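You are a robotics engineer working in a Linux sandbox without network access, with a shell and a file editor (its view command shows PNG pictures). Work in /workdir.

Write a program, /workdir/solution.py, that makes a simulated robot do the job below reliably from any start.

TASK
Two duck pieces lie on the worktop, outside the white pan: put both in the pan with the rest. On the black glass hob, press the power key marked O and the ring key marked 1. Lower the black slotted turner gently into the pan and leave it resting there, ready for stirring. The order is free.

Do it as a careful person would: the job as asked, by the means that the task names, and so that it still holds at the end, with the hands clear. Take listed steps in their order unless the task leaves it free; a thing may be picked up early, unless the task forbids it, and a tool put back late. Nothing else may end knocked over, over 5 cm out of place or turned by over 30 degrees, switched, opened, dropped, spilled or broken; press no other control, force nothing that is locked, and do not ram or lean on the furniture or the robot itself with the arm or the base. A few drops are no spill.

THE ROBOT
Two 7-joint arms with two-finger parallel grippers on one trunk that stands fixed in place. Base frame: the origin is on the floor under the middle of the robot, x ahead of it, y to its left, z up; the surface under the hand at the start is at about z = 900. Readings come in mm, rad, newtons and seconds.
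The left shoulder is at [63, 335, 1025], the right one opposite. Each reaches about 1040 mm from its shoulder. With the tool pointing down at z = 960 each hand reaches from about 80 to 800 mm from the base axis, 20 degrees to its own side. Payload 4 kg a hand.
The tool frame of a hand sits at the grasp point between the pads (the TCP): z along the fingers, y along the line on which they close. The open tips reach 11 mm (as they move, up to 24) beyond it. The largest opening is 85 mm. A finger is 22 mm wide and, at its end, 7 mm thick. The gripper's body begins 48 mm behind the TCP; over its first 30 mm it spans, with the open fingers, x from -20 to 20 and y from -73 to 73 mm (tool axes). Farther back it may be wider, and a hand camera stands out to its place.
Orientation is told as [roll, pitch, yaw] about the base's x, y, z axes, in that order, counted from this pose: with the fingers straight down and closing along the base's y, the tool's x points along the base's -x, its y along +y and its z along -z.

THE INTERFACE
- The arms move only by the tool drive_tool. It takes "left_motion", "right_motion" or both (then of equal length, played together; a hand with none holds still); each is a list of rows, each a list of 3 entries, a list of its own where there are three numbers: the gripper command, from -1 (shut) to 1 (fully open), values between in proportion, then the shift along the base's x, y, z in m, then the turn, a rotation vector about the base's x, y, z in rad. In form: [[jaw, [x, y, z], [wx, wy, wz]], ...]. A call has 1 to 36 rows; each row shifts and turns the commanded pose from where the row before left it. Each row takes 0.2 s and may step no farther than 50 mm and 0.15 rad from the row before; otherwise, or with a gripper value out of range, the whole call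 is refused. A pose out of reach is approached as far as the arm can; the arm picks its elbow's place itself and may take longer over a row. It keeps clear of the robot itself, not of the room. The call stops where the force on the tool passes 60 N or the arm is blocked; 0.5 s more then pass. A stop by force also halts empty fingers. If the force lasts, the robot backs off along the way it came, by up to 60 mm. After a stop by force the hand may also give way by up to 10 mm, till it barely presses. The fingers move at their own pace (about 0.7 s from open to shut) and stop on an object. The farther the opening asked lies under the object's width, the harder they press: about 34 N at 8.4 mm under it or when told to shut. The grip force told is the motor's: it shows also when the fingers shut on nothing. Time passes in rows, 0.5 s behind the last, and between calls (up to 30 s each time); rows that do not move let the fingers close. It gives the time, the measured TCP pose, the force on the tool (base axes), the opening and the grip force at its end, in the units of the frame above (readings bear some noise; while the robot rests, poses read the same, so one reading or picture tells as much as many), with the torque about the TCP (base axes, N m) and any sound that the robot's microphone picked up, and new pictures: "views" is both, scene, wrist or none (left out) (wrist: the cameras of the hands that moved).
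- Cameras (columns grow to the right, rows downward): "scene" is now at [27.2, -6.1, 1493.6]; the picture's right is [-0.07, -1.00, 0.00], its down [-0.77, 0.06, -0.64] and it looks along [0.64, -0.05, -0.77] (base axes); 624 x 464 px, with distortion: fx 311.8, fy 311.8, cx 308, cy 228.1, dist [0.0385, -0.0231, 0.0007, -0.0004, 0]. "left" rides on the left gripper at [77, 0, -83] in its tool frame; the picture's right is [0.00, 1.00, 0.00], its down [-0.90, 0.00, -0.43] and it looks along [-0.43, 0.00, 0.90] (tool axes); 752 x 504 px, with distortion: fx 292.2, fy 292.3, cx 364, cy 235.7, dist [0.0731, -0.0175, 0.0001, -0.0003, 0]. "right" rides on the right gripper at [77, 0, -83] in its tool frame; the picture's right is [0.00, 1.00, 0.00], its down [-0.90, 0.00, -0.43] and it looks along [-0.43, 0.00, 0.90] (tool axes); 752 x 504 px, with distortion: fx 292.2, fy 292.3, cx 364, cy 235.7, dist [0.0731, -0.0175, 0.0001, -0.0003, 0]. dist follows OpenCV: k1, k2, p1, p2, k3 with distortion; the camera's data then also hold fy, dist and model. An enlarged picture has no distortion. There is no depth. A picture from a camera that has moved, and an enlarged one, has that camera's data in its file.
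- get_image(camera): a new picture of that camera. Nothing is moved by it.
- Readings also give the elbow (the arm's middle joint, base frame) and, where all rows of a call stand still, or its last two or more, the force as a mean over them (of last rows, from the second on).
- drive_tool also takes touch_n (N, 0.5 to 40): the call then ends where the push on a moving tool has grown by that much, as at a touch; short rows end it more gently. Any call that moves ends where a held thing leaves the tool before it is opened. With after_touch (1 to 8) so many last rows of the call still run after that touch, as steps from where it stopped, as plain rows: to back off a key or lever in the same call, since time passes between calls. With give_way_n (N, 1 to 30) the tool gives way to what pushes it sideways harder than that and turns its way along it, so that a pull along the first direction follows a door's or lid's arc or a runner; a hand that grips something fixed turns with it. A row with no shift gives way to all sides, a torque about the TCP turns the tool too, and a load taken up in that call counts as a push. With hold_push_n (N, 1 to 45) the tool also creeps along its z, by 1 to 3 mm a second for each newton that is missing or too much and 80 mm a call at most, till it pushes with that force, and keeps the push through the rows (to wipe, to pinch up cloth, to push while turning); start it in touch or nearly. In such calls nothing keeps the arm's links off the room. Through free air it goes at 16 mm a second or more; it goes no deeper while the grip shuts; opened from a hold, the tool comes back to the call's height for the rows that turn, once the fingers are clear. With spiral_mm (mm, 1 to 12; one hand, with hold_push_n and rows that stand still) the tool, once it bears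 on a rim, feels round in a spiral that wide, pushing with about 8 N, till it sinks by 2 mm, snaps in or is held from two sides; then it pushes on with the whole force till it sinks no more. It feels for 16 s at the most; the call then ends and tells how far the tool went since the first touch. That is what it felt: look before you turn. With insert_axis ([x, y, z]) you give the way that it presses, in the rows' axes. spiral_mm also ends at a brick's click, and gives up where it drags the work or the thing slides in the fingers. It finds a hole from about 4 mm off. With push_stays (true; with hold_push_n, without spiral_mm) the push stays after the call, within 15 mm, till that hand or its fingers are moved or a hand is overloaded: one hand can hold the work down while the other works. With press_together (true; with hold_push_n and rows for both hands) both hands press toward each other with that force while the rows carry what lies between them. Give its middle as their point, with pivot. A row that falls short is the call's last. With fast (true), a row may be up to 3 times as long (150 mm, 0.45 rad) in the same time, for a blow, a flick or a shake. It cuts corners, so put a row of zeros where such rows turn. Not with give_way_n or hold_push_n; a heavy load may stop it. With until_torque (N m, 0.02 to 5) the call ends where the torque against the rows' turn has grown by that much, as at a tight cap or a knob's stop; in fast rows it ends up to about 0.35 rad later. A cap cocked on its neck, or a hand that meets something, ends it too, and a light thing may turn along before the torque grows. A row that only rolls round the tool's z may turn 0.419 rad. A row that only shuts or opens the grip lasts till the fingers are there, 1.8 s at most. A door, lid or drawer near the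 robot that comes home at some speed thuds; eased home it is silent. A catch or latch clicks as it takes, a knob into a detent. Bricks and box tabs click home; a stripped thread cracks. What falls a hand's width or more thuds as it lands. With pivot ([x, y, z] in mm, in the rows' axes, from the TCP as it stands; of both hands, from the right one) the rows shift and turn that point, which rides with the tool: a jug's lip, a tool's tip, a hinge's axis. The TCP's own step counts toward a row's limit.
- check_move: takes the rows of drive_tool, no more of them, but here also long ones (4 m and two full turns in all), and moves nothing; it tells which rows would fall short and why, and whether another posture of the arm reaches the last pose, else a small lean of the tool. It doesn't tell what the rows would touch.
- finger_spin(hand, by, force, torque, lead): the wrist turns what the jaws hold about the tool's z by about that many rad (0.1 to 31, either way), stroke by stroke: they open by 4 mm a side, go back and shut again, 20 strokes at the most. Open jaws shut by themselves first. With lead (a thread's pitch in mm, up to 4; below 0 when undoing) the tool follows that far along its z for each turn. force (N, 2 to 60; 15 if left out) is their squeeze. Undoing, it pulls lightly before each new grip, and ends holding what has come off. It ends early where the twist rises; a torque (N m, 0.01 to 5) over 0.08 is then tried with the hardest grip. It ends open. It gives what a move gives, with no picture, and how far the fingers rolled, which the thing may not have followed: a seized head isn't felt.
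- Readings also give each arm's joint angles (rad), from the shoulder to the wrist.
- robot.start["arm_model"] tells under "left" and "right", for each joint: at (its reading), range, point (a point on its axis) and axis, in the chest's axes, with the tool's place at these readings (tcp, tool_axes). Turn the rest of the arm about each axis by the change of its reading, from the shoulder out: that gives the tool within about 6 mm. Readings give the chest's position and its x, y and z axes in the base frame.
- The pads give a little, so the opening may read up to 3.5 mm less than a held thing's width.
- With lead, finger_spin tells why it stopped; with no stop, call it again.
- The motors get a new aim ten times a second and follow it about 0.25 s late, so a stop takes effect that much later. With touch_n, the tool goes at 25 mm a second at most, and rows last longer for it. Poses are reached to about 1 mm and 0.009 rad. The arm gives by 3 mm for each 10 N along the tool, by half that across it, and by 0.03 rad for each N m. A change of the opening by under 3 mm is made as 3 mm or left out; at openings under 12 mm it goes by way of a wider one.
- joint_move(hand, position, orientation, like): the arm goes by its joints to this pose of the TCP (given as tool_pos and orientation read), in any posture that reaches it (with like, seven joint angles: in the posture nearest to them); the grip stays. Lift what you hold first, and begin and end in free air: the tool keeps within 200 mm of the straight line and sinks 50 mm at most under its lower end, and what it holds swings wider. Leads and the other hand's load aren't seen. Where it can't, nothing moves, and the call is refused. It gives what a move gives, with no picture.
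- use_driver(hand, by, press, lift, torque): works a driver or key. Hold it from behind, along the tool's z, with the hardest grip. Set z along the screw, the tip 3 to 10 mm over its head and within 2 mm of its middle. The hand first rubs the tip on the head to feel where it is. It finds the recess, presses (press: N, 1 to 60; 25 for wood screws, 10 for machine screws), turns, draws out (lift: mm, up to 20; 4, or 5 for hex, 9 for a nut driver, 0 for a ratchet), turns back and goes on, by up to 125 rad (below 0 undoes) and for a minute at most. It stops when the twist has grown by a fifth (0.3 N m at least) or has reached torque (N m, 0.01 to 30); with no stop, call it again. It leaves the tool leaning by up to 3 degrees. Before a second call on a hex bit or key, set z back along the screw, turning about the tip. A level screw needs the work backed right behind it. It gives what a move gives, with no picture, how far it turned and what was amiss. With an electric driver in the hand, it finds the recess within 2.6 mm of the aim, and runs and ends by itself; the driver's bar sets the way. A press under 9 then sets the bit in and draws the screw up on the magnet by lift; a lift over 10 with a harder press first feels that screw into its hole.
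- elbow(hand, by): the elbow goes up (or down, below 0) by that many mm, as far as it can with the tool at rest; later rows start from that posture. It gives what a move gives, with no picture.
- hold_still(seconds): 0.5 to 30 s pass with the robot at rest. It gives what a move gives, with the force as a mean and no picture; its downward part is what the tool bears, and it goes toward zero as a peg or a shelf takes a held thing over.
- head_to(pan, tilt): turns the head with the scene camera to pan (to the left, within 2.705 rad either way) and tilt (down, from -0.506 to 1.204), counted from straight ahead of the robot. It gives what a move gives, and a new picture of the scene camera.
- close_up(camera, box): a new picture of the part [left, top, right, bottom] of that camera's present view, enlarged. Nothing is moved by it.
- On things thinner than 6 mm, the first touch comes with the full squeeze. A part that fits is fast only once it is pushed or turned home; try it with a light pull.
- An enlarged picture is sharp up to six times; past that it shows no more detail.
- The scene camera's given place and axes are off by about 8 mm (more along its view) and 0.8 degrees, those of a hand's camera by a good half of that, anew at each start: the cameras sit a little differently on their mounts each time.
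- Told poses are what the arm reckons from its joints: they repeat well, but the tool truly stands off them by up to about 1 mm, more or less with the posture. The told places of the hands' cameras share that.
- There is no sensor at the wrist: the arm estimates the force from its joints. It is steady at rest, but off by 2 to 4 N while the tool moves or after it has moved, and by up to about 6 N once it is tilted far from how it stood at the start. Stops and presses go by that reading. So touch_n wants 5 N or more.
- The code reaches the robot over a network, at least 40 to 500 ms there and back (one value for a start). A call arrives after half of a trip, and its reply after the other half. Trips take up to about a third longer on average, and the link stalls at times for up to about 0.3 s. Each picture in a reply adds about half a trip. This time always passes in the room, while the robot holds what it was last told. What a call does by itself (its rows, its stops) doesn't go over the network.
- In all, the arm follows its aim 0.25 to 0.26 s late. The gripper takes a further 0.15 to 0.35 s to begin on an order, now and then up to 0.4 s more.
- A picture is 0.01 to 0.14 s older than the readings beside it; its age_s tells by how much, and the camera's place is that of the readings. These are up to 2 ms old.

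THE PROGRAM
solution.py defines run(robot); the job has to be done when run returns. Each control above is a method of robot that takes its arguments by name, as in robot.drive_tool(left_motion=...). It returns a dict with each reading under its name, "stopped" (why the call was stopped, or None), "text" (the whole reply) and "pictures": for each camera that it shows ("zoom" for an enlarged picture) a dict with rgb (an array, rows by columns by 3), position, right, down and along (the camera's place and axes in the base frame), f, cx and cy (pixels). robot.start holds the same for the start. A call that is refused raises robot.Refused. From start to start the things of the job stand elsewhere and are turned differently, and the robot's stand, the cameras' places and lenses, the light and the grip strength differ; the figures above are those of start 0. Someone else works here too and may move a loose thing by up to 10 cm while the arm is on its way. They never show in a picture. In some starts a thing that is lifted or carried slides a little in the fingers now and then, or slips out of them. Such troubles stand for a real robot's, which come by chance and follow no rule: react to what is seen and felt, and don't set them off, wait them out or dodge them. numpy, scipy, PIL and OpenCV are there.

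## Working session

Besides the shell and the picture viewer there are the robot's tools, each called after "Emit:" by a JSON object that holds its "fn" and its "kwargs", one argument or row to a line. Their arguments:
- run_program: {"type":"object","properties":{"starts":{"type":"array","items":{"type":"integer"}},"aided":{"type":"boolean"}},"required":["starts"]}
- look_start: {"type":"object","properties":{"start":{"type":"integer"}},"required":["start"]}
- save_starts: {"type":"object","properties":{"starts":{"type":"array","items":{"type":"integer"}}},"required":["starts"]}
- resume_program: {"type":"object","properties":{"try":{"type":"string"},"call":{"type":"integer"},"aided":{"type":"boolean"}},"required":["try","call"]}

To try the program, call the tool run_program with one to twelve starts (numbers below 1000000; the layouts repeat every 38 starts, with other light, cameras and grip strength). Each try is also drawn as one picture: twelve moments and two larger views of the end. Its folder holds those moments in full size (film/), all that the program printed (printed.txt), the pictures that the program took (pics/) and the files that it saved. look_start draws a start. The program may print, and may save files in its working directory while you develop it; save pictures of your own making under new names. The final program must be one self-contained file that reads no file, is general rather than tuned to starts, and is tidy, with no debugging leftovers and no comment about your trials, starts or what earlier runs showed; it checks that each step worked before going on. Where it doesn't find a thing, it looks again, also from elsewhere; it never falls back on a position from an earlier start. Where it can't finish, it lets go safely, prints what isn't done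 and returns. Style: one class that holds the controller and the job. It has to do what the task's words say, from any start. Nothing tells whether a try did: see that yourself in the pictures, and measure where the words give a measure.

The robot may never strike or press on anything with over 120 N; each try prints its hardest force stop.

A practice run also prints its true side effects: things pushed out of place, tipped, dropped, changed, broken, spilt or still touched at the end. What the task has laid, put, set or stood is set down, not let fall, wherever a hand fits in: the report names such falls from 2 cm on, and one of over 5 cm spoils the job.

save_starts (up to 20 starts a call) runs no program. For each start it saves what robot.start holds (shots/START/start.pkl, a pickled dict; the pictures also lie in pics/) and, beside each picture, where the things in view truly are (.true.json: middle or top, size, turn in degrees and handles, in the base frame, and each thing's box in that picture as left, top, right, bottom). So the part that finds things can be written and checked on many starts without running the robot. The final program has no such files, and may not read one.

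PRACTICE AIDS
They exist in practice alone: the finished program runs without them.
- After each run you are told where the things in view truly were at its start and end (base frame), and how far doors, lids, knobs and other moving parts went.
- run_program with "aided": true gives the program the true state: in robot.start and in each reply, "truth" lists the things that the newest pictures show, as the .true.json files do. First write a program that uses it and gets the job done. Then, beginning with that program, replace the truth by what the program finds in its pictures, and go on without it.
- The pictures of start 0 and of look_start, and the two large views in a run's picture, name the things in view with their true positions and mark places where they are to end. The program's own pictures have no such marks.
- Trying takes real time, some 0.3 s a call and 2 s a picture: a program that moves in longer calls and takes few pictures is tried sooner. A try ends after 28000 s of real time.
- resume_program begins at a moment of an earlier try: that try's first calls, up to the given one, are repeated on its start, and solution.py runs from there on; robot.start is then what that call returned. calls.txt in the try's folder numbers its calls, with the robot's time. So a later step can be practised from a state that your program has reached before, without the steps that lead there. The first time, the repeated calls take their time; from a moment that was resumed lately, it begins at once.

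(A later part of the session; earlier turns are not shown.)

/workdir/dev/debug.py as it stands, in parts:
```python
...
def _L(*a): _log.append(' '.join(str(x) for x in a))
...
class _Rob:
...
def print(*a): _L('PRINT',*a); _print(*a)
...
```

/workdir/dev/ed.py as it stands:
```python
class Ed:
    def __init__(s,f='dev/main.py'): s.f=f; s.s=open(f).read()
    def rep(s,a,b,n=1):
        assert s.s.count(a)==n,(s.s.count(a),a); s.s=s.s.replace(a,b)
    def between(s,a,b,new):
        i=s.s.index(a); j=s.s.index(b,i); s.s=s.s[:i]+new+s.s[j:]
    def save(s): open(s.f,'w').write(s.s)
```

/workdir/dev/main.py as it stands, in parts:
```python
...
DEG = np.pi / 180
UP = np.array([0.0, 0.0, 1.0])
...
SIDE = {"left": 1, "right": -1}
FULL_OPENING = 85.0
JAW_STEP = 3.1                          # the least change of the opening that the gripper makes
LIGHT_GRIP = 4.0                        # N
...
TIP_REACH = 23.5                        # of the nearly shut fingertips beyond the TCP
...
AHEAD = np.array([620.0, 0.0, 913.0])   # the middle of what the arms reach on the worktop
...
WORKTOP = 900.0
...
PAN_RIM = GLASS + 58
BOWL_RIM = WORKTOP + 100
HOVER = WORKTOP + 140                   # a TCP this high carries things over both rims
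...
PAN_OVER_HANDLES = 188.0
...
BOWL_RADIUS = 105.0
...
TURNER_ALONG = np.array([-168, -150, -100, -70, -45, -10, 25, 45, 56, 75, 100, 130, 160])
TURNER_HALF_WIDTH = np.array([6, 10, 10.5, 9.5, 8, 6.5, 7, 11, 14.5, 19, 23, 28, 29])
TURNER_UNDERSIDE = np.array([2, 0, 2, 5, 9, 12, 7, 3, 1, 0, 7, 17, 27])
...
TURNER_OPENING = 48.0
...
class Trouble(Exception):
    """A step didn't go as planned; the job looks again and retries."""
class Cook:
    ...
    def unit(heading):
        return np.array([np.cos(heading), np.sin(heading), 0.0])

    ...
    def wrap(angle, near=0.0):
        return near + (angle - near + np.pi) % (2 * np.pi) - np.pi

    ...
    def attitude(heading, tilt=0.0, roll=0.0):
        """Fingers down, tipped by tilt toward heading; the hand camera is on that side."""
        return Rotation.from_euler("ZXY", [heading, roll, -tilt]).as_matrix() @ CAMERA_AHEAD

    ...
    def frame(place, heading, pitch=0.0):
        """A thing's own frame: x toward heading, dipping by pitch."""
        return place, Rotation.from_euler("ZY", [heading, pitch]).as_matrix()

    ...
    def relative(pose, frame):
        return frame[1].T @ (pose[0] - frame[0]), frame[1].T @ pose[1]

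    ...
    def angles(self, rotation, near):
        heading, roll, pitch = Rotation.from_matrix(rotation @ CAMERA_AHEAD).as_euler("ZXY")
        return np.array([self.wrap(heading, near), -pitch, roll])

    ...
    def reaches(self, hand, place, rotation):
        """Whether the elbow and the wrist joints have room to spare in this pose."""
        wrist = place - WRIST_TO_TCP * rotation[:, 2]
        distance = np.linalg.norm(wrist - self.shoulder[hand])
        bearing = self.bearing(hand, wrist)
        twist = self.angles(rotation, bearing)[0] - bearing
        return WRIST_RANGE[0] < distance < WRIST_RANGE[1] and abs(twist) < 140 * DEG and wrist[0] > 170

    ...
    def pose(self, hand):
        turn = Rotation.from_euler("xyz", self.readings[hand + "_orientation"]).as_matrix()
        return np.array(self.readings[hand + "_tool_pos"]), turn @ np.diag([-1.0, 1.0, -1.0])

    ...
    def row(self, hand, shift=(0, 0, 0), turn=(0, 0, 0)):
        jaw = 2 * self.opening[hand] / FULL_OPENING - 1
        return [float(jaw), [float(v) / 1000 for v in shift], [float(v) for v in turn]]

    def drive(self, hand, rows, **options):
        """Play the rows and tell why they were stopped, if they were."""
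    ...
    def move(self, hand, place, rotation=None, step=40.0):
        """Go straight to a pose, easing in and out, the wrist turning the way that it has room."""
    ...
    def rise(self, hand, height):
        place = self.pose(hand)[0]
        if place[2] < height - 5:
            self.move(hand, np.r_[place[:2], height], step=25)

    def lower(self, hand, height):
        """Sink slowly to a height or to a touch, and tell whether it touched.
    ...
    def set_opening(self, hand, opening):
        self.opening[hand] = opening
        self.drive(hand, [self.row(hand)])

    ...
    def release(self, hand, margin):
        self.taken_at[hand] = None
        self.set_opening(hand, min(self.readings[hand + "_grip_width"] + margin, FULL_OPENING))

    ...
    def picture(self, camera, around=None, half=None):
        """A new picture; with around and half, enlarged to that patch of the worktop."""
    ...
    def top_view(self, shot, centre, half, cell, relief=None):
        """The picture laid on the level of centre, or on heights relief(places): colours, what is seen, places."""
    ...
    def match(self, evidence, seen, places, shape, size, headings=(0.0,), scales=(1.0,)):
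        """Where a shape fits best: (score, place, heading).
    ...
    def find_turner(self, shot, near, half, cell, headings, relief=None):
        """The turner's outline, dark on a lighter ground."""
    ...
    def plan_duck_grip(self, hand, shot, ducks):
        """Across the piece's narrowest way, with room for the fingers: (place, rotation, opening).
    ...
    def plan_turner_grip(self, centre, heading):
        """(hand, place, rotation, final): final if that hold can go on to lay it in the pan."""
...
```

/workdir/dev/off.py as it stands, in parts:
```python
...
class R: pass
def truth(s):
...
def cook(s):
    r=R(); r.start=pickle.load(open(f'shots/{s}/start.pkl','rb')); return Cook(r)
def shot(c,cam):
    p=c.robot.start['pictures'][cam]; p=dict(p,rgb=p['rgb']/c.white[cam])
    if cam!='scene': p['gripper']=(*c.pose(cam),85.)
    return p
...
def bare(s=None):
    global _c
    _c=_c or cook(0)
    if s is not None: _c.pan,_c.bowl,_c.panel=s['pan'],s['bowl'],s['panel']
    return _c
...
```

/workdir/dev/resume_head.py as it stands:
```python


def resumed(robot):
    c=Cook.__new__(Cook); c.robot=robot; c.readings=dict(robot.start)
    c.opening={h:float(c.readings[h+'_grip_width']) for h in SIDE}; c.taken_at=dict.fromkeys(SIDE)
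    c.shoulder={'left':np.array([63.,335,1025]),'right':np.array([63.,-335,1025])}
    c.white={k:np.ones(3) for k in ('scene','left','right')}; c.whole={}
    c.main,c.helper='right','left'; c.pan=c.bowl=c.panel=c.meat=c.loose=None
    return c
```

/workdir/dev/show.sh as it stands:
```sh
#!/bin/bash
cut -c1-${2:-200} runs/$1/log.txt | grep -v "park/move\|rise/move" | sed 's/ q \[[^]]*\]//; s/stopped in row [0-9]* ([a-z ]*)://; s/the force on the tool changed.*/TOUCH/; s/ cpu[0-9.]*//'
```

```bash
cd /workdir; dev/show.sh 014_start34 130 | grep -v "TRUE duck\|run/move\|EXP held" | sed 's/ rt[0-9]* r <module>\/run//; s/TRUE slotted 336.0/T/; s/ F \[[^]]*\]//' | head -110
```

```text
      T [706.0, 175.0, 916.0] -3.0 0 [900.0, 932.0]
EXP 0 None 0 0 empty [0.8, -0.6, 1.2] [0.1, 0.36, 0.12]
2 164s rt545 r run/set_opening 1 [642.9, 175.8, 931.1] w 20.0 g 28.4  
      T [706.0, 176.0, 916.0] -3.0 1 [900.0, 932.0]
4 166s 4 [642.6, 175.7, 987.6] w 18.8 g 1.5  
      T [698.0, 181.0, 926.0] 1.0 5 [894.0, 958.0]
5 166s 4 [642.9, 176.0, 991.0] w 0.0 g 22.3 stop
      T [700.0, 170.0, 916.0] 15.0 0 [900.0, 932.0]
8 170s rt557 r run/set_opening 1 [642.9, 176.1, 991.0] w 48.0 g 0.1  
EXP 1 -60 35 12 empty [0.5, -0.7, 1.8] [-0.11, 0.55, 0.15]
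14 179s rt571 r run/set_opening 1 [634.1, 149.9, 931.4] w 20.8 g 28.9  
      T [699.0, 171.0, 916.0] 15.0 0 [900.0, 932.0]
16 180s 4 [634.2, 149.6, 987.8] w 20.8 g 28.7  
      T [699.0, 171.0, 972.0] 15.0 0 [956.0, 988.0]
17 182s 4 [634.0, 149.6, 1042.4] w 20.8 g 29.3  
      T [700.0, 171.0, 1027.0] 15.0 0 [1011.0, 1043.0]
      T [699.0, 171.0, 1027.0] 15.0 0 [1011.0, 1044.0]
20 186s 6 [634.8, 150.9, 1052.4] w 20.0 g 28.7  
      T [697.0, 171.0, 1034.0] 15.0 3 [1009.0, 1058.0]
      T [696.0, 170.0, 1024.0] 14.0 4 [998.0, 1050.0]
      T [695.0, 168.0, 953.0] 14.0 4 [926.0, 980.0]
      T [696.0, 169.0, 963.0] 14.0 3 [938.0, 988.0]
24 194s rt602 r run/lower 33 [633.8, 149.6, 955.7] w 20.0 g 28.9 stoppe
      T [696.0, 170.0, 937.0] 14.0 3 [912.0, 962.0]
25 198s rt610 r run/lower 16 [633.6, 149.3, 931.6] w 20.0 g 28.9  
      T [696.0, 169.0, 916.0] 14.0 2 [899.0, 934.0]
26 199s rt613 r run/set_opening 1 [633.7, 149.4, 930.3] w 48.0 g 0.2  
      T [696.0, 169.0, 916.0] 14.0 0 [900.0, 932.0]
EXP 2 -60 35 12 empty [0.2, -0.8, 1.9] [-0.05, 0.29, 0.27]
32 209s rt629 r run/set_opening 1 [629.6, 149.7, 931.4] w 20.8 g 29.1  
      T [696.0, 170.0, 916.0] 14.0 1 [899.0, 933.0]
34 210s 4 [629.1, 149.3, 987.3] w 20.8 g 28.9  
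      T [695.0, 169.0, 972.0] 14.0 1 [955.0, 988.0]
35 212s 4 [629.3, 149.6, 1043.6] w 20.8 g 28.8  
      T [695.0, 170.0, 1028.0] 14.0 1 [1011.0, 1045.0]
      T [695.0, 170.0, 1028.0] 14.0 1 [1011.0, 1044.0]
38 216s 6 [629.8, 150.8, 1051.3] w 20.4 g 28.9  
      T [696.0, 171.0, 1036.0] 14.0 1 [1019.0, 1054.0]
      T [695.0, 170.0, 1026.0] 14.0 1 [1009.0, 1044.0]
      T [696.0, 168.0, 956.0] 14.0 1 [939.0, 974.0]
      T [695.0, 170.0, 967.0] 14.0 1 [950.0, 985.0]
42 227s rt667 r run/lower 33 [629.6, 149.7, 931.7] w 20.4 g 28.6  
      T [696.0, 170.0, 916.0] 14.0 1 [900.0, 932.0]
43 228s rt670 r run/set_opening 1 [629.6, 149.9, 929.4] w 48.4 g 0.2  
      T [696.0, 170.0, 916.0] 14.0 0 [900.0, 932.0]
EXP 3 -45 35 12 empty [-0.4, 0.1, 2.8] [-0.3, 0.32, 0.08]
49 237s rt685 r run/set_opening 1 [644.1, 154.5, 931.4] w 19.2 g 28.7  
      T [696.0, 170.0, 916.0] 14.0 1 [900.0, 932.0]
51 239s 4 [643.9, 154.4, 988.0] w 0.0 g 19.2 stopp
      T [685.0, 180.0, 916.0] 38.0 0 [900.0, 932.0]
54 243s rt696 r run/set_opening 1 [643.9, 154.4, 988.0] w 48.4 g 0.1  
EXP 4 -60 35 -12 empty [-0.7, -0.9, 0.8] [-0.03, 0.19, 0.11]
60 251s rt711 r run/set_opening 1 [629.0, 139.7, 931.6] w 20.4 g 28.9  
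      T [685.0, 179.0, 916.0] 38.0 1 [900.0, 932.0]
62 253s 4 [628.8, 139.5, 987.1] w 20.4 g 28.9  
      T [685.0, 178.0, 959.0] 38.0 11 [911.0, 1006.0]
63 255s 4 [629.5, 139.3, 1043.7] w 20.8 g 29.0  
      T [685.0, 175.0, 1007.0] 36.0 18 [941.0, 1074.0]
      T [685.0, 175.0, 1007.0] 36.0 18 [940.0, 1074.0]
66 259s 6 [629.1, 141.8, 1053.5] w 20.8 g 29.2  
      T [685.0, 178.0, 1017.0] 36.0 18 [950.0, 1084.0]
      T [684.0, 175.0, 1006.0] 36.0 19 [937.0, 1076.0]
      T [685.0, 173.0, 936.0] 36.0 17 [870.0, 1002.0]
      T [685.0, 176.0, 946.0] 36.0 16 [882.0, 1009.0]
70 270s rt750 r run/lower 32 [629.9, 139.2, 931.7] w 20.4 g 28.4 stopped
      T [686.0, 179.0, 916.0] 38.0 3 [898.0, 935.0]
71 271s rt752 r run/lower 1 [629.9, 139.2, 931.7] w 20.4 g 28.3  
      T [686.0, 179.0, 916.0] 39.0 3 [898.0, 935.0]
72 272s rt754 r run/set_opening 1 [629.2, 140.1, 930.1] w 48.4 g 0.1  
      T [686.0, 180.0, 916.0] 39.0 0 [900.0, 932.0]
EXP 5 -25 35 12 empty [0.1, -0.4, 1.8] [0.09, 0.44, -0.03]
78 281s rt768 r run/set_opening 1 [661.5, 156.4, 931.2] w 16.8 g 28.8  
      T [685.0, 180.0, 916.0] 39.0 1 [900.0, 932.0]
80 283s 4 [661.3, 156.2, 986.7] w 16.8 g 28.9  
      T [684.0, 180.0, 964.0] 40.0 12 [912.0, 1016.0]
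81 285s 4 [660.9, 157.0, 1043.7] w 16.8 g 28.6  
      T [682.0, 180.0, 1016.0] 42.0 20 [942.0, 1091.0]
      T [682.0, 180.0, 1016.0] 42.0 20 [942.0, 1090.0]
84 288s 6 [663.0, 155.6, 1051.9] w 16.8 g 28.8  
      T [683.0, 179.0, 1025.0] 43.0 21 [949.0, 1101.0]
      T [681.0, 180.0, 1019.0] 43.0 22 [940.0, 1097.0]
      T [680.0, 180.0, 945.0] 43.0 20 [871.0, 1019.0]
      T [682.0, 180.0, 954.0] 43.0 20 [882.0, 1027.0]
88 299s rt806 r run/lower 32 [661.5, 156.7, 932.0] w 16.8 g 28.7  
      T [685.0, 180.0, 917.0] 40.0 7 [896.0, 938.0]
89 301s rt808 r run/set_opening 1 [661.6, 156.4, 930.2] w 48.4 g 0.1  
      T [686.0, 180.0, 916.0] 40.0 0 [900.0, 932.0]
```

```bash
cd /workdir; cat > dev/exp_duck.py <<'E'

def run(robot):
    c=resumed(_Rob(robot)); h='right'; T={}
    _n=c.note
    def note(r):
        for t in r.get('truth',[]):
            if t['name']=='duck piece' and t['size']==[31,39,25]: T['t']=t
        return _n(r)
    c.note=note; note(robot.start)
    try:
        p0,R0=c.pose(h)
        for k,(rel,dz) in enumerate([(None,0),(66,2),(66,2),(66,0),(57,0),(76,0),(86,0),(46,0),(100,0)]):
            if rel is not None:
                c.picture(h); t=T['t']; hd=c.wrap(2*(t['yaw']+rel)*DEG,np.pi)/2
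                R0=c.attitude(hd); p0=np.r_[t['centre'][:2],925.5+dz]+(1,-2,0)
                c.opening[h]=54.; c.move(h,p0+35*UP,R0,step=15); c.move(h,p0,step=6)
            _L('EXP',k,rel,dz,T['t']['yaw'])
            c.set_opening(h,42.)
            while c.readings[h+'_gripper_force']<4 and c.opening[h]>13: c.set_opening(h,c.opening[h]-3.1)
            for i in range(4):
                c.drive(h,[c.row(h,10*UP)]*2)
                if c.readings[h+'_gripper_force']<1: break
            else:
                c.move(h,p0,step=12)
            c.set_opening(h,54.); c.move(h,np.r_[p0[:2],975],step=15)
    except Exception: _L(_tb.format_exc())
    finally:
        open('log.txt','w').write('\n'.join(_log)+'\n'); _pk.dump(_shots,open('shots.pkl','wb'))
E
cat dev/main.py dev/debug.py dev/resume_head.py dev/exp_duck.py > solution.py
```

```text
(no output)
```

Emit:
{"fn": "resume_program", "kwargs": {
  "try": "012_start29",
  "call": 18,
  "aided": true
}}

```text
start 29: the program ran to its end; ended at 227 s after 131 calls; force stops 0; side effects: none; picture: runs/015_start29/film.png
truly, at the start (base frame, mm): duck piece middle [283.0, 111.0, 914.0], turned 101.0 degrees; shallow casserole pan middle [785.0, -158.0, 934.0], turned -90.0 degrees; duck piece middle [286.0, -57.0, 912.0], turned -156.0 degrees; hob power key middle [524.0, -40.0, 905.0], slid to -0.0 (shut 0.0, open 2.0); left zone key middle [524.0, -190.0, 905.0], slid to -0.0 (shut 0.0, open 2.0); slotted turner middle [687.0, 186.0, 916.0], turned 5.0 degrees; middle zone key middle [524.0, -245.0, 905.0], slid to -0.0 (shut 0.0, open 2.0); right zone key middle [524.0, -300.0, 905.0], slid to -0.0 (shut 0.0, open 2.0); plus key middle [524.0, -125.0, 905.0], slid to -0.0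 (shut 0.0, open 2.0); minus key middle [524.0, -85.0, 905.0], slid to -0.0 (shut 0.0, open 2.0); duck piece middle [680.0, -184.0, 921.0], turned -90.0 degrees; spoon rest middle [643.0, -375.0, 915.0], turned -89.0 degrees; duck piece middle [695.0, -238.0, 921.0], turned -90.0 degrees; duck piece middle [705.0, -201.0, 923.0], turned -90.0 degrees; duck piece middle [701.0, -155.0, 919.0], turned -90.0 degrees; duck piece middle [684.0, -94.0, 924.0], turned -90.0 degrees
truly, at the end (base frame, mm): duck piece middle [283.0, 111.0, 914.0], turned 101.0 degrees; shallow casserole pan middle [785.0, -158.0, 934.0], turned -90.0 degrees; duck piece middle [284.0, -56.0, 912.0], turned -159.0 degrees; hob power key middle [524.0, -40.0, 905.0], slid to -0.0 (shut 0.0, open 2.0); left zone key middle [524.0, -190.0, 905.0], slid to -0.0 (shut 0.0, open 2.0); slotted turner middle [687.0, 186.0, 916.0], turned 5.0 degrees; minus key middle [524.0, -85.0, 905.0], slid to -0.0 (shut 0.0, open 2.0); plus key middle [524.0, -125.0, 905.0], slid to -0.0 (shut 0.0, open 2.0); measuring jug middle [600.0, 665.0, 972.0], turned -102.0 degrees; middle zone key middle [524.0, -245.0, 905.0], slid to -0.0 (shut 0.0, open 2.0); whisk middle [650.0, 520.0, 927.0], turned 178.0 degrees; steel mixing bowl middle [615.0, 350.0, 950.0], turned -90.0 degrees; right zone key middle [524.0, -300.0, 905.0], slid to -0.0 (shut 0.0, open 2.0); kettle switch middle [739.0, 680.0, 938.0], turned to 0.0 degrees (shut 0.0, open 14.0); kettle lid middle [842.0, 639.0, 1115.0], turned to -0.0 degrees (shut 0.0, open 82.0); kettle middle [820.0, 621.0, 1014.0], turned -140.0 degrees
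truly, parts that move: hob power key slides from 0 (shut) to 2 (open) mm: -0 at the start, -0 to -0 on the way, -0 at the end; left zone key slides from 0 (shut) to 2 (open) mm: -0 at the start, -0 to -0 on the way, -0 at the end; middle zone key slides from 0 (shut) to 2 (open) mm: -0 at the start, -0 to -0 on the way, -0 at the end; right zone key slides from 0 (shut) to 2 (open) mm: -0 at the start, -0 to -0 on the way, -0 at the end; plus key slides from 0 (shut) to 2 (open) mm: -0 at the start, -0 to -0 on the way, -0 at the end; minus key slides from 0 (shut) to 2 (open) mm: -0 at the start, -0 to -0 on the way, -0 at the end; kettle switch turns from 0 (shut) to 14 (open) degrees: 0 at the start, 0 to 0 on the way, 0 at the end; kettle lid turns from 0 (shut) to 82 (open) degrees: -0 at the start, -0 to -0 on the way, -0 at the end
```

```bash
cd /workdir; dev/show.sh 015_start29 130 | grep -v "TRUE slot\|pi 36\|run/move\|set_opening.* g 0\.[0-9]" | sed 's/ rt[0-9]* r <module>\/run//; s/TRUE duck pi 31.0/T/; s/ F \[[^]]*\]//; s/rt[0-9]* r run\/set_opening 1//; s/^[0-9]* [0-9]*s//' | tr -s ' ' | awk '/^EXP/{printf "\n"} {printf "%s |", $0}' | sed 's/\[[0-9.]*, -[0-9.]*, \([0-9.]*\)\] w/z\1 w/g' | cut -c1-700
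```

```text
EXP 0 None 0 -156.0 | T [286.0, -57.0, 912.0] -156.0 0 [900.0, 925.0] | z927.6 w 30.7 g 4.9  | 2 z947.2 w 30.7 g 4.8  | T [286.0, -57.0, 932.0] -156.0 0 [920.0, 944.0] | 2 z967.1 w 31.3 g 3.5  | T [286.0, -57.0, 952.0] -156.0 0 [939.0, 964.0] | 2 z987.3 w 31.3 g 3.3  | T [286.0, -56.0, 972.0] -156.0 0 [959.0, 984.0] | 2 z1007.7 w 31.3 g 2.8  | T [285.0, -57.0, 992.0] -156.0 0 [980.0, 1005.0] | T [286.0, -56.0, 912.0] -156.0 0 [900.0, 925.0] | T [286.0, -57.0, 912.0] -156.0 0 [900.0, 925.0] |
EXP 1 66 2 -156.0 | z928.9 w 30.4 g 8.2  | T [285.0, -56.0, 912.0] -156.0 0 [900.0, 925.0] | 2 z948.6 w 31.3 g 3.7  | T [285.0, -57.0, 932.0] -156.0 0 [920.0, 945.0] | 2 z968.9 w 31.3 g 3.3  | T [285.0, -57.0, 952.0] -156.0 0 [940.0, 965.0] | 2 z989.3 w 31.3 g 3.6  | T [285.0, -56.0, 973.0] -156.0 0 [960.0, 985.0] | 2 z1009.0 w 31.3 g 3.8  | T [284.0, -57.0, 992.0] -156.0 0 [980.0, 1005.0] | T [286.0, -56.0, 912.0] -156.0 0 [900.0, 925.0] |
EXP 2 66 2 -156.0 | z928.2 w 30.7 g 4.6  | T [285.0, -56.0, 912.0] -156.0 0 [900.0, 925.0] | 2 z948.0 w 30.7 g 4.3  | T [286.0, -56.0, 932.0] -156.0 0 [920.0, 945.0] | 2 z967.9 w 30.7 g 4.4  | T [286.0, -56.0, 952.0] -156.0 0 [940.0, 964.0] | 2 z987.8 w 30.7 g 4.9  | T [285.0, -56.0, 972.0] -156.0 0 [960.0, 984.0] | 2 z1008.0 w 30.7 g 4.5  | T [285.0, -56.0, 992.0] -156.0 0 [980.0, 1005.0] | T [285.0, -57.0, 912.0] -156.0 0 [900.0, 925.0] |
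EXP 3 66 0 -156.0 | T [284.0, -57.0, 912.0] -156.0 0 [900.0, 925.0] | z925.6 w 31.3 g 3.5  | z925.7 w 30.4 g 11.3  | 2 z946.4 w 30.4 g 11.9  | T [284.0, -56.0, 933.0] -156.0 0 [921.0, 945.0] | 2 z965.7 w 30.4 g 11.5  | T [284.0, -57.0, 952.0] -156.0 0 [940.0, 965.0] | 2 z985.7 w 30.4 g 11.6  | T [284.0, -56.0, 972.0] -156.0 0 [960.0, 985.0] | 2 z1005.5 w 30.4 g 11.1  | T [283.0, -56.0, 992.0] -156.0 0 [980.0, 1005.0] | T [284.0, -56.0, 912.0] -156.0 0 [900.0, 925.0] | T [285.0, -56.0, 912.0] -156.0 0 [900.0, 925.0] |
EXP 4 57 0 -156.0 | z925.6 w 31.6 g 6.7  | 2 z945.8 w 31.6 g 6.2  | T [285.0, -57.0, 932.0] -156.0 0 [920.0, 945.0] | 2 z966.1 w 31.6 g 6.1  | T [285.0, -56.0, 953.0] -156.0 0 [940.0, 965.0] | 2 z986.0 w 31.6 g 6.2  | T [285.0, -56.0, 973.0] -156.0 0 [960.0, 985.0] | 2 z1005.6 w 31.6 g 6.7  | T [285.0, -57.0, 992.0] -156.0 0 [980.0, 1005.0] | T [284.0, -56.0, 912.0] -156.0 0 [900.0, 925.0] | T [284.0, -56.0, 912.0] -157.0 0 [900.0, 925.0] |
EXP 5 76 0 -157.0 | z925.5 w 29.3 g 20.0  | T [283.0, -56.0, 912.0] -157.0 0 [900.0, 925.0] | 2 z938.1 w 29.6 g 0.0 stopp | T [283.0, -56.0, 912.0] -158.0 0 [900.0, 925.0] |
EXP 6 86 0 -158.0 | z925.7 w 30.4 g 1.3  | T [283.0, -56.0, 912.0] -157.0 0 [900.0, 925.0] | z925.8 w 29.6 g 8.9  | 2 z946.4 w 29.6 g 8.9  | T [283.0, -55.0, 933.0] -157.0 0 [921.0, 945.0] | 2 z966.7 w 29.6 g 9.2  | T [283.0, -56.0, 953.0] -157.0 0 [941.0, 966.0] | 2 z986.4 w 29.6 g 8.9  | T [283.0, -56.0, 973.0] -157.0 0 [960.0, 985.0] | 2 z1006.6 w 29.6 g 9.1  | T [283.0, -56.0, 993.0] -157.0 0 [981.0, 1005.0] | T [283.0, -56.0, 912.0] -157.0 0 [900.0, 925.0] |
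EXP 7 46 0 -157.0 | T [283.0, -56.0, 912.0] -158.0 0 [900.0, 925.0] | z925.4 w 33.6 g 1.0  | T [284.0, -56.0, 912.0] -159.0 0 [900.0, 925.0] | z925.6 w 32.8 g 9.6  | 2 z945.8 w 32.8 g 9.9  | T [284.0, -57.0, 932.0] -159.0 0 [920.0, 945.0] | 2 z966.0 w 32.8 g 9.3  | T [284.0, -57.0, 953.0] -159.0 0 [940.0, 965.0] | 2 z986.3 w 32.8 g 8.9  | T [284.0, -57.0, 973.0] -159.0 0 [961.0, 985.0] | 2 z1005.3 w 32.8 g 9.3  | T [284.0, -57.0, 992.0] -159.0 0 [980.0, 1004.0] | T [283.0, -56.0, 912.0] -159.0 0 [900.0, 925.0] |
EXP 8 100 0 -159.0 | T [284.0, -56.0, 912.0] -159.0 0 [900.0, 925.0] | z925.4 w 28.7 g 6.8  | 2 z945.6 w 28.7 g 7.1  | T [283.0, -56.0, 932.0] -159.0 0 [920.0, 945.0] | 2 z965.6 w 28.7 g 6.6  | T [283.0, -55.0, 952.0] -159.0 0 [940.0, 965.0] | 2 z985.8 w 28.7 g 6.7  | T [283.0, -56.0, 973.0] -159.0 0 [960.0, 985.0] | 2 z1005.6 w 28.7 g 6.6  | T [283.0, -56.0, 992.0] -159.0 0 [980.0, 1005.0] | T [284.0, -56.0, 912.0] -159.0 0 [900.0, 925.0] |
```

```bash
cd /workdir; python3 - <<'E'
import glob,re
for f in sorted(glob.glob('runs/009*/log.txt')+glob.glob('runs/012*/log.txt')):
    est=None; seq=[]; z=None
    for l in open(f):
        m=re.search(r'plan_duck_grip.*R\(([^)]*)\) ([\d.]+)\)',l)
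        if m: est=float(m[2])-30; R=m[1]; seq=[]
        m=re.search(r'grasp/set_opening 1 \[[^,]*, [^,]*, ([\d.]+)\].* w ([\d.]+) g ([\d.]+)',l)
        if m and est: seq.append((float(m[2]),float(m[3]))); z=m[1]
        m=re.search(r'rise/move.* w ([\d.]+) g ([\d.]+)',l)
        if m and seq and est:
            print(f[5:-8],'R',R,'z',z,'est %.1f'%est,'cmd %.1f'%(est+30-3.1*len(seq)),seq[-2:],'after',m[1],m[2]); est=None; seq=[]
E
```

```text
009_start1 R 50,-0,0 z 924.5 est 31.7 cmd 27.6 [(31.7, 1.0), (30.4, 9.8)] after 30.4 9.5
009_start1 R 53,-0,0 z 925.4 est 18.1 cmd 17.1 [(20.3, 1.3), (20.0, 8.1)] after 20.0 8.0
009_start10 R 22,30,0 z 926.5 est 21.8 cmd 17.7 [(21.2, 0.0), (20.0, 8.3)] after 20.0 8.5
009_start10 R 46,-0,0 z 925.5 est 31.0 cmd 26.9 [(29.9, 0.0), (28.8, 5.5)] after 28.8 5.6
009_start36 R 65,-0,0 z 925.7 est 24.5 cmd 26.6 [(30.4, 0.2), (29.2, 8.9)] after 29.2 8.8
009_start36 R -29,-0,0 z 926.3 est 21.1 cmd 17.0 [(20.7, 0.9), (20.0, 9.7)] after 20.0 9.4
012_start10 R 22,30,0 z 927.7 est 21.9 cmd 17.8 [(21.2, 0.1), (20.0, 5.6)] after 20.0 5.8
012_start10 R 1,-0,0 z 925.9 est 31.5 cmd 27.4 [(31.3, 3.1), (30.4, 11.1)] after 30.4 11.8
012_start29 R 90,-0,0 z 927.6 est 30.7 cmd 29.7 [(32.8, 0.1), (30.7, 9.0)] after 29.3 0.1
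012_start29 R 88,-0,0 z 926.2 est 30.7 cmd 29.7 [(33.1, 0.0), (30.7, 8.3)] after 29.3 0.0
012_start29 R 92,-0,0 z 925.4 est 30.7 cmd 29.7 [(32.8, 0.1), (31.6, 4.9)] after 31.6 4.5
012_start29 R 63,-0,0 z 925.4 est 21.3 cmd 17.2 [(20.9, 0.6), (20.0, 8.7)] after 20.0 9.0
012_start3 R 111,-0,0 z 926.0 est 19.6 cmd 18.6 [(22.1, 0.0), (19.5, 13.3)] after 19.5 3.8
012_start3 R -1,-0,0 z 925.7 est 31.5 cmd 27.4 [(30.1, 0.0), (28.8, 4.6)] after 28.8 4.8
012_start30 R 92,-0,0 z 926.7 est 22.7 cmd 18.6 [(22.1, 0.0), (20.4, 6.2)] after 20.4 6.0
012_start30 R 71,-0,0 z 925.5 est 24.1 cmd 26.2 [(30.3, 0.8), (29.2, 9.4)] after 29.2 9.2
012_start34 R -0,-0,0 z 925.6 est 28.9 cmd 27.9 [(31.6, 1.0), (30.4, 9.6)] after 30.4 10.2
012_start34 R 9,-0,0 z 925.2 est 16.0 cmd 15.0 [(20.4, 3.8), (19.6, 17.0)] after 19.6 16.7
012_start7 R 8,-0,0 z 925.2 est 30.2 cmd 32.3 [(35.6, 1.1), (34.8, 6.0)] after 34.8 6.2
012_start7 R -1,-0,0 z 925.5 est 29.1 cmd 28.1 [(31.7, 1.0), (30.8, 6.9)] after 30.8 6.5
```

```bash
cd /workdir; cat > /tmp/e2.py <<'E'
import sys; sys.path.insert(0,'dev')
from ed import Ed
e=Ed()
# clearance split
e.between('    def clearance(self','    # ------------------------------------------------------------------ motion','''    def gap(self, points):
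        """How far points stay from the pan and the mixing bowl, and from under their rims."""
        gap = np.inf
        for centre, radius, top in ((self.pan, PAN_OVER_HANDLES, PAN_RIM), (self.bowl, BOWL_RADIUS, BOWL_RIM)):
            if centre is not None:
                beside = np.linalg.norm(points[:, :2] - centre[:2], axis=1) - radius
                gap = min(gap, np.maximum(beside, points[:, 2] - top).min())
        return gap

    def clearance(self, place, rotation, opening):
        """The gap that the gripper and its camera leave."""
        half = opening / 2
        sections = [(11, half + 7, 20), (13, half + 16, -10), (14, half + 32, -28),
                    (16, half / 2 + 50, -52), (18, half / 4 + 63, -73), (37, 37, -110)]
        hull = [(a * x, b * y, z) for x, y, z in sections for a in (-1, 0, 1) for b in (-1, 1)]
        hull += list(product((55, 100), (-22, 22), (-62,)))
        return self.gap(place + np.array(hull) @ rotation.T)

''')
e.between('    def set_opening(self','    def release(self','''    def reach_down(self, hand, place, rotation):
        """Bring the open fingers down round a thing on the worktop."""
        self.move(hand, place + 35 * UP, rotation, step=18)
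        if self.lower(hand, place[2] + 1) and self.pose(hand)[0][2] > place[2] + 7:
            raise Trouble("a finger met something on the way down")
        self.lower(hand, place[2])

    def set_opening(self, hand, *openings):
        rows = []
        for self.opening[hand] in openings:
            rows.append(self.row(hand))
        self.drive(hand, rows)

    def close_lightly(self, hand, widths):
        """Shut the fingers by half steps till they just press; each is a step back and a longer one on."""
        self.set_opening(hand, widths[1])
        while self.readings[hand + "_gripper_force"] < LIGHT_GRIP and self.opening[hand] > widths[0]:
            self.set_opening(hand, self.opening[hand] + JAW_STEP, self.opening[hand] - JAW_STEP / 2)

    def confirm_grasp(self, hand, widths):
        width = self.readings[hand + "_grip_width"]
        if not widths[0] < width < widths[1] or self.readings[hand + "_gripper_force"] < LIGHT_GRIP:
            raise Trouble(f"the fingers shut at {width:.0f} mm")
        self.taken_at[hand] = self.pose(hand)
        return width

''')
e.rep('''        rows = []
        for self.opening[hand] in openings:
            rows.append(self.row(hand))
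''','''        rows = []
        for opening in openings:
            self.opening[hand] = opening
            rows.append(self.row(hand))
''')
# match with allowed centres
e.rep('def match(self, evidence, seen, places, shape, size, headings=(0.0,), scales=(1.0,)):','def match(self, evidence, seen, places, shape, size, headings=(0.0,), scales=(1.0,), allowed=True):')
e.rep('''        """Where a shape fits best: (score, place, heading).''','''        """Where, among the allowed cells, a shape fits best: (score, place, heading).''')
e.rep('''            fit /= np.sqrt(np.maximum(share, 0.4))''','''            fit *= allowed / np.sqrt(np.maximum(share, 0.4))''')
e.rep('''    def find_turner(self, shot, near, half, cell, headings, relief=None):
        """The turner's outline, dark on a lighter ground."""
        view, seen, places = self.top_view(shot, near, half, cell, relief)''','''    def find_turner(self, shot, near, within, cell, headings, relief=None):
        """The turner's outline, dark on a lighter ground, with its middle within this far of near."""
        view, seen, places = self.top_view(shot, near, (within + 185, within + 185), cell, relief)
        allowed = np.linalg.norm((places - near)[..., :2], axis=2) < within''')
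e.rep('return self.match(dark, seen, places, outline, 185, headings)','return self.match(dark, seen, places, outline, 185, headings, allowed=allowed)')
e.rep('self.find_turner(shot, near, (300, 300), 3,','self.find_turner(shot, near, 140, 3,')
e.rep('self.find_turner(shot, centre, (200, 200), cell,','self.find_turner(shot, centre, 30, cell,')
e.rep('''        if score < 0.5:
            raise Trouble("the turner isn't where''','''        if score < 0.4:
            raise Trouble("the turner isn't where''')
e.rep('self.find_turner(shot, self.pan - 15 * UP, (240, 240), 2,','self.find_turner(shot, self.pan - 15 * UP, 130, 2,')
e.rep('self.find_turner(shot, AHEAD, (480, 520), 3,','self.find_turner(shot, AHEAD, 400, 3,')
# ducks
e.rep('''with room for the fingers: (place, rotation, opening).''','''with room for the fingers: (place, rotation, width).''')
e.rep('''            opening = min(width + 30, FULL_OPENING)
            place = np.r_[centre[:2], WORKTOP + 2 + 11''','''            opening = min(width + DUCK_MARGIN, FULL_OPENING)
            place = np.r_[centre[:2], WORKTOP + 0.8 + 11''')
e.rep('''                    + 2 * max(8 - self.clearance(place, rotation, opening), 0))
            plans.append((cost, (place, rotation, opening)))''','''                    + 2 * max(8 - self.clearance(place, rotation, opening), 0)
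                    + 8 * sum(abs(across @ failed) > 0.94 for failed in self.failed_grips))
            plans.append((cost, (place, rotation, width)))''')
e.rep('''            place, rotation, self.opening[hand] = self.plan_duck_grip(hand, shot, ducks)
''','''            place, rotation, width = self.plan_duck_grip(hand, shot, ducks)
            self.opening[hand] = min(width + DUCK_MARGIN, FULL_OPENING)
''')
e.between('''        self.move(hand, place + 40 * UP, rotation, step=20)''','    def plan_duck_spot','''        self.reach_down(hand, place, rotation)
        self.close_lightly(hand, (14, min(width + 9, FULL_OPENING - JAW_STEP)))
        width = self.confirm_grasp(hand, (13, 55))
        force = self.readings[hand + "_gripper_force"]
        self.failed_grips.append(rotation[:2, 1])
        self.rise(hand, HOVER - 30)
        if self.readings[hand + "_gripper_force"] < min(0.6 * force, LIGHT_GRIP):
            raise Trouble("it is creeping out of the fingers")
        self.failed_grips.clear()
        return width

''')
e.rep('''DUCK_HEIGHT = 27.0
''','''DUCK_HEIGHT = 27.0
DUCK_MARGIN = 30.0                      # the fingers come down this much wider than the piece
''')
e.rep('''        self.meat = self.loose = None ''','''        self.failed_grips = []          # the lines along which the present duck piece didn't hold
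        self.meat = self.loose = None ''')
# turner
e.between('    def plan_turner_grip(self','    def spot_turner','''    def plan_turner_grip(self, centre, heading):
        """(hand, pose, opening, final): final if that hold can go on to lay the turner in the pan.

        In a tight place the hand comes down off to one side, and a finger draws the handle in.
        """
        ahead, left = self.unit(heading), self.unit(heading + 90 * DEG)
        plans = []
        for hand, along, tilt, back in product(SIDE, (-130, -100, -80, -60, -45, -35, -25),
                                               (0, 15, 25, 35, 40, 45), (0, 180)):
            rotation = self.attitude(heading + back * DEG, tilt * DEG)
            place = centre + along * ahead - 16 * rotation[:, 2]
            place[2] = WORKTOP + 1 + np.abs(rotation[2]) @ (11, 0, TIP_REACH)
            if not (self.reaches(hand, place, rotation) and self.reaches(hand, np.r_[place[:2], HOVER], rotation)):
                continue
            final = hand == self.main and not back and tilt >= 35 and -60 <= along <= -35
            for aside in range(-24, 25, 8):
                pose, opening = (place + aside * left, rotation), TURNER_OPENING + 1.5 * abs(aside)
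                cost = (60 * (not final) + 0.3 * abs(along + 45) + 0.3 * abs(tilt - (37 if final else 20))
                        + 0.6 * abs(aside) + 8 * max(14 - self.clearance(*pose, opening), 0))
                plans.append((cost, (hand, pose, opening, final)))
        if not plans:
            raise Trouble("the turner is out of reach")
        return min(plans, key=lambda plan: plan[0])[1]

''')
e.rep('''            hand, place, rotation, final = self.plan_turner_grip(centre, heading)''','''            hand, (place, rotation), opening, final = self.plan_turner_grip(centre, heading)''')
e.between('''        self.opening[hand] = TURNER_OPENING
''','    def relay_turner','''        self.opening[hand] = opening
        self.move(hand, np.r_[place[:2], HOVER - 15], rotation)
        self.reach_down(hand, place, rotation)
        self.set_opening(hand, 0.0)
        self.confirm_grasp(hand, (10, 28))
        hold = hold[0] * (1, 0, 1), hold[1]
        self.lift_turner(hand, hold)
        return hand, final, hold

    def lift_turner(self, hand, hold):
        """Draw it out from under any rim or handle first, where it would catch."""
        place, rotation = self.pose(hand)
        edges = np.c_[np.tile(TURNER_ALONG, 2), np.r_[TURNER_HALF_WIDTH, -TURNER_HALF_WIDTH], np.tile(TURNER_UNDERSIDE, 2)]
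        edges = place + (edges - hold[0]) @ hold[1] @ rotation.T

        def cost(shift):
            room = min(self.gap(edges + shift), *(self.clearance(place + share * shift, rotation, 20) for share in (0.5, 1)))
            return np.linalg.norm(shift) + 20 * max(12 - room, 0)

        shift = min((np.array([x, y, 0.0]) for x, y in product(range(-100, 101, 10), repeat=2)), key=cost)
        if shift.any():
            self.move(hand, place + shift + 6 * UP, step=10)
            self.taken_at[hand] = place + shift, rotation
        self.move(hand, np.r_[(place + shift)[:2], HOVER], step=15)

''')
e.rep('''            if score > 0.35:
                break''','''            if score > 0.28:
                break''')
e.save()
E
python3 /tmp/e2.py; grep -n "grasp(" dev/main.py; cat > dev/t11.py <<'E'
from off import *
c=bare(); c.main,c.helper='right','left'
for s in range(38):
    T=truth(s); c.pan=np.r_[T['pan'][:2],963.]; c.bowl=np.r_[T['bowl'][:2],1000.]
    t=time.time(); h,(p,R),o,f=c.plan_turner_grip(T['turner'],T['yaw']*DEG); t=time.time()-t
    rel=c.relative((p+16*R[:,2],R),c.frame(T['turner'],T['yaw']*DEG))[0]
    print(s,T['yaw'],h[0],f,'along %.0f aside %.0f'%tuple(rel[:2]),'tilt',round(c.angles(R,0)[1]/DEG),'clear %.0f'%c.clearance(p,R,o),'%.1fs'%t)
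E
python3 dev/t11.py
```

```text
242:    def confirm_grasp(self, hand, widths):
605:        width = self.confirm_grasp(hand, (13, 55))
804:        self.confirm_grasp(hand, (10, 28))
0 170.0 l False along -45 aside 0 tilt 25 clear 46 0.0s
1 -6.0 r True along -45 aside 0 tilt 35 clear 66 0.0s
2 3.0 r True along -45 aside 0 tilt 35 clear 137 0.0s
3 -2.0 r True along -45 aside -0 tilt 40 clear 14 0.0s
4 -178.0 l False along -45 aside 0 tilt 15 clear 44 0.0s
5 1.0 r True along -45 aside -0 tilt 35 clear 80 0.0s
6 -7.0 r True along -45 aside -0 tilt 35 clear 72 0.0s
7 -173.0 l False along -25 aside 16 tilt 45 clear 15 0.0s
8 -1.0 r True along -45 aside 0 tilt 35 clear 56 0.0s
9 12.0 r True along -45 aside 0 tilt 35 clear 78 0.0s
10 -175.0 l False along -35 aside 0 tilt 40 clear 14 0.0s
11 178.0 l False along -45 aside -0 tilt 15 clear 25 0.0s
12 7.0 r True along -45 aside 0 tilt 35 clear 70 0.0s
13 18.0 r True along -45 aside 0 tilt 35 clear 88 0.0s
14 179.0 l False along -45 aside 0 tilt 15 clear 55 0.0s
15 -2.0 r True along -45 aside -0 tilt 40 clear 14 0.0s
16 -2.0 r True along -45 aside -0 tilt 40 clear 14 0.0s
17 -2.0 r True along -45 aside -0 tilt 40 clear 14 0.0s
18 167.0 l False along -45 aside 0 tilt 25 clear 54 0.0s
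19 4.0 r True along -45 aside 0 tilt 35 clear 90 0.0s
20 -178.0 l False along -45 aside 0 tilt 15 clear 30 0.0s
21 16.0 r True along -45 aside -0 tilt 35 clear 90 0.0s
22 17.0 r True along -45 aside -0 tilt 35 clear 50 0.0s
23 176.0 l False along -45 aside 0 tilt 15 clear 52 0.0s
24 -14.0 r True along -45 aside -0 tilt 35 clear 43 0.0s
25 -4.0 r True along -45 aside -0 tilt 35 clear 16 0.0s
26 -2.0 r True along -45 aside -0 tilt 35 clear 61 0.0s
27 -177.0 l False along -45 aside 0 tilt 15 clear 20 0.0s
28 -2.0 r True along -45 aside -16 tilt 45 clear 14 0.0s
29 5.0 r True along -45 aside -24 tilt 35 clear 15 0.0s
30 -177.0 l False along -25 aside 24 tilt 45 clear 12 0.0s
31 -2.0 r True along -45 aside -0 tilt 40 clear 14 0.0s
32 165.0 l False along -45 aside -0 tilt 15 clear 37 0.0s
33 -5.0 r True along -45 aside -0 tilt 35 clear 84 0.0s
34 -3.0 r True along -45 aside -24 tilt 40 clear 16 0.0s
35 -2.0 r True along -45 aside -0 tilt 40 clear 14 0.0s
36 177.0 l False along -25 aside -24 tilt 45 clear 13 0.0s
37 -2.0 r True along -45 aside -0 tilt 40 clear 14 0.0s
```

```bash
cd /workdir; cat > dev/t12.py <<'E'
from off import *
r=[]
for s in range(0,38,2):
    c=cook(s); T=truth(s); sh=shot(c,'scene'); t=time.time()
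    sc,p,h=c.find_turner(sh,AHEAD,400,3,np.arange(0,360,4)*DEG)
    r.append((s,round(sc,2),int(np.linalg.norm((p-T['turner'])[:2])),round(time.time()-t,1)))
print(r)
E
python3 dev/t12.py; cat dev/main.py dev/debug.py > solution.py
```

```text
[(0, 0.45, 39, 1.3), (2, 0.78, 14, 1.3), (4, 0.55, 8, 1.3), (6, 0.71, 4, 1.2), (8, 0.59, 7, 1.2), (10, 0.5, 496, 1.3), (12, 0.83, 11, 1.3), (14, 0.52, 48, 1.2), (16, 0.73, 3, 1.2), (18, 0.44, 6, 1.2), (20, 0.52, 30, 1.3), (22, 0.45, 446, 1.2), (24, 0.6, 11, 1.2), (26, 0.6, 5, 1.2), (28, 0.49, 139, 1.2), (30, 0.88, 17, 1.3), (32, 0.65, 20, 1.3), (34, 0.55, 26, 1.2), (36, 0.63, 28, 1.3)]
```

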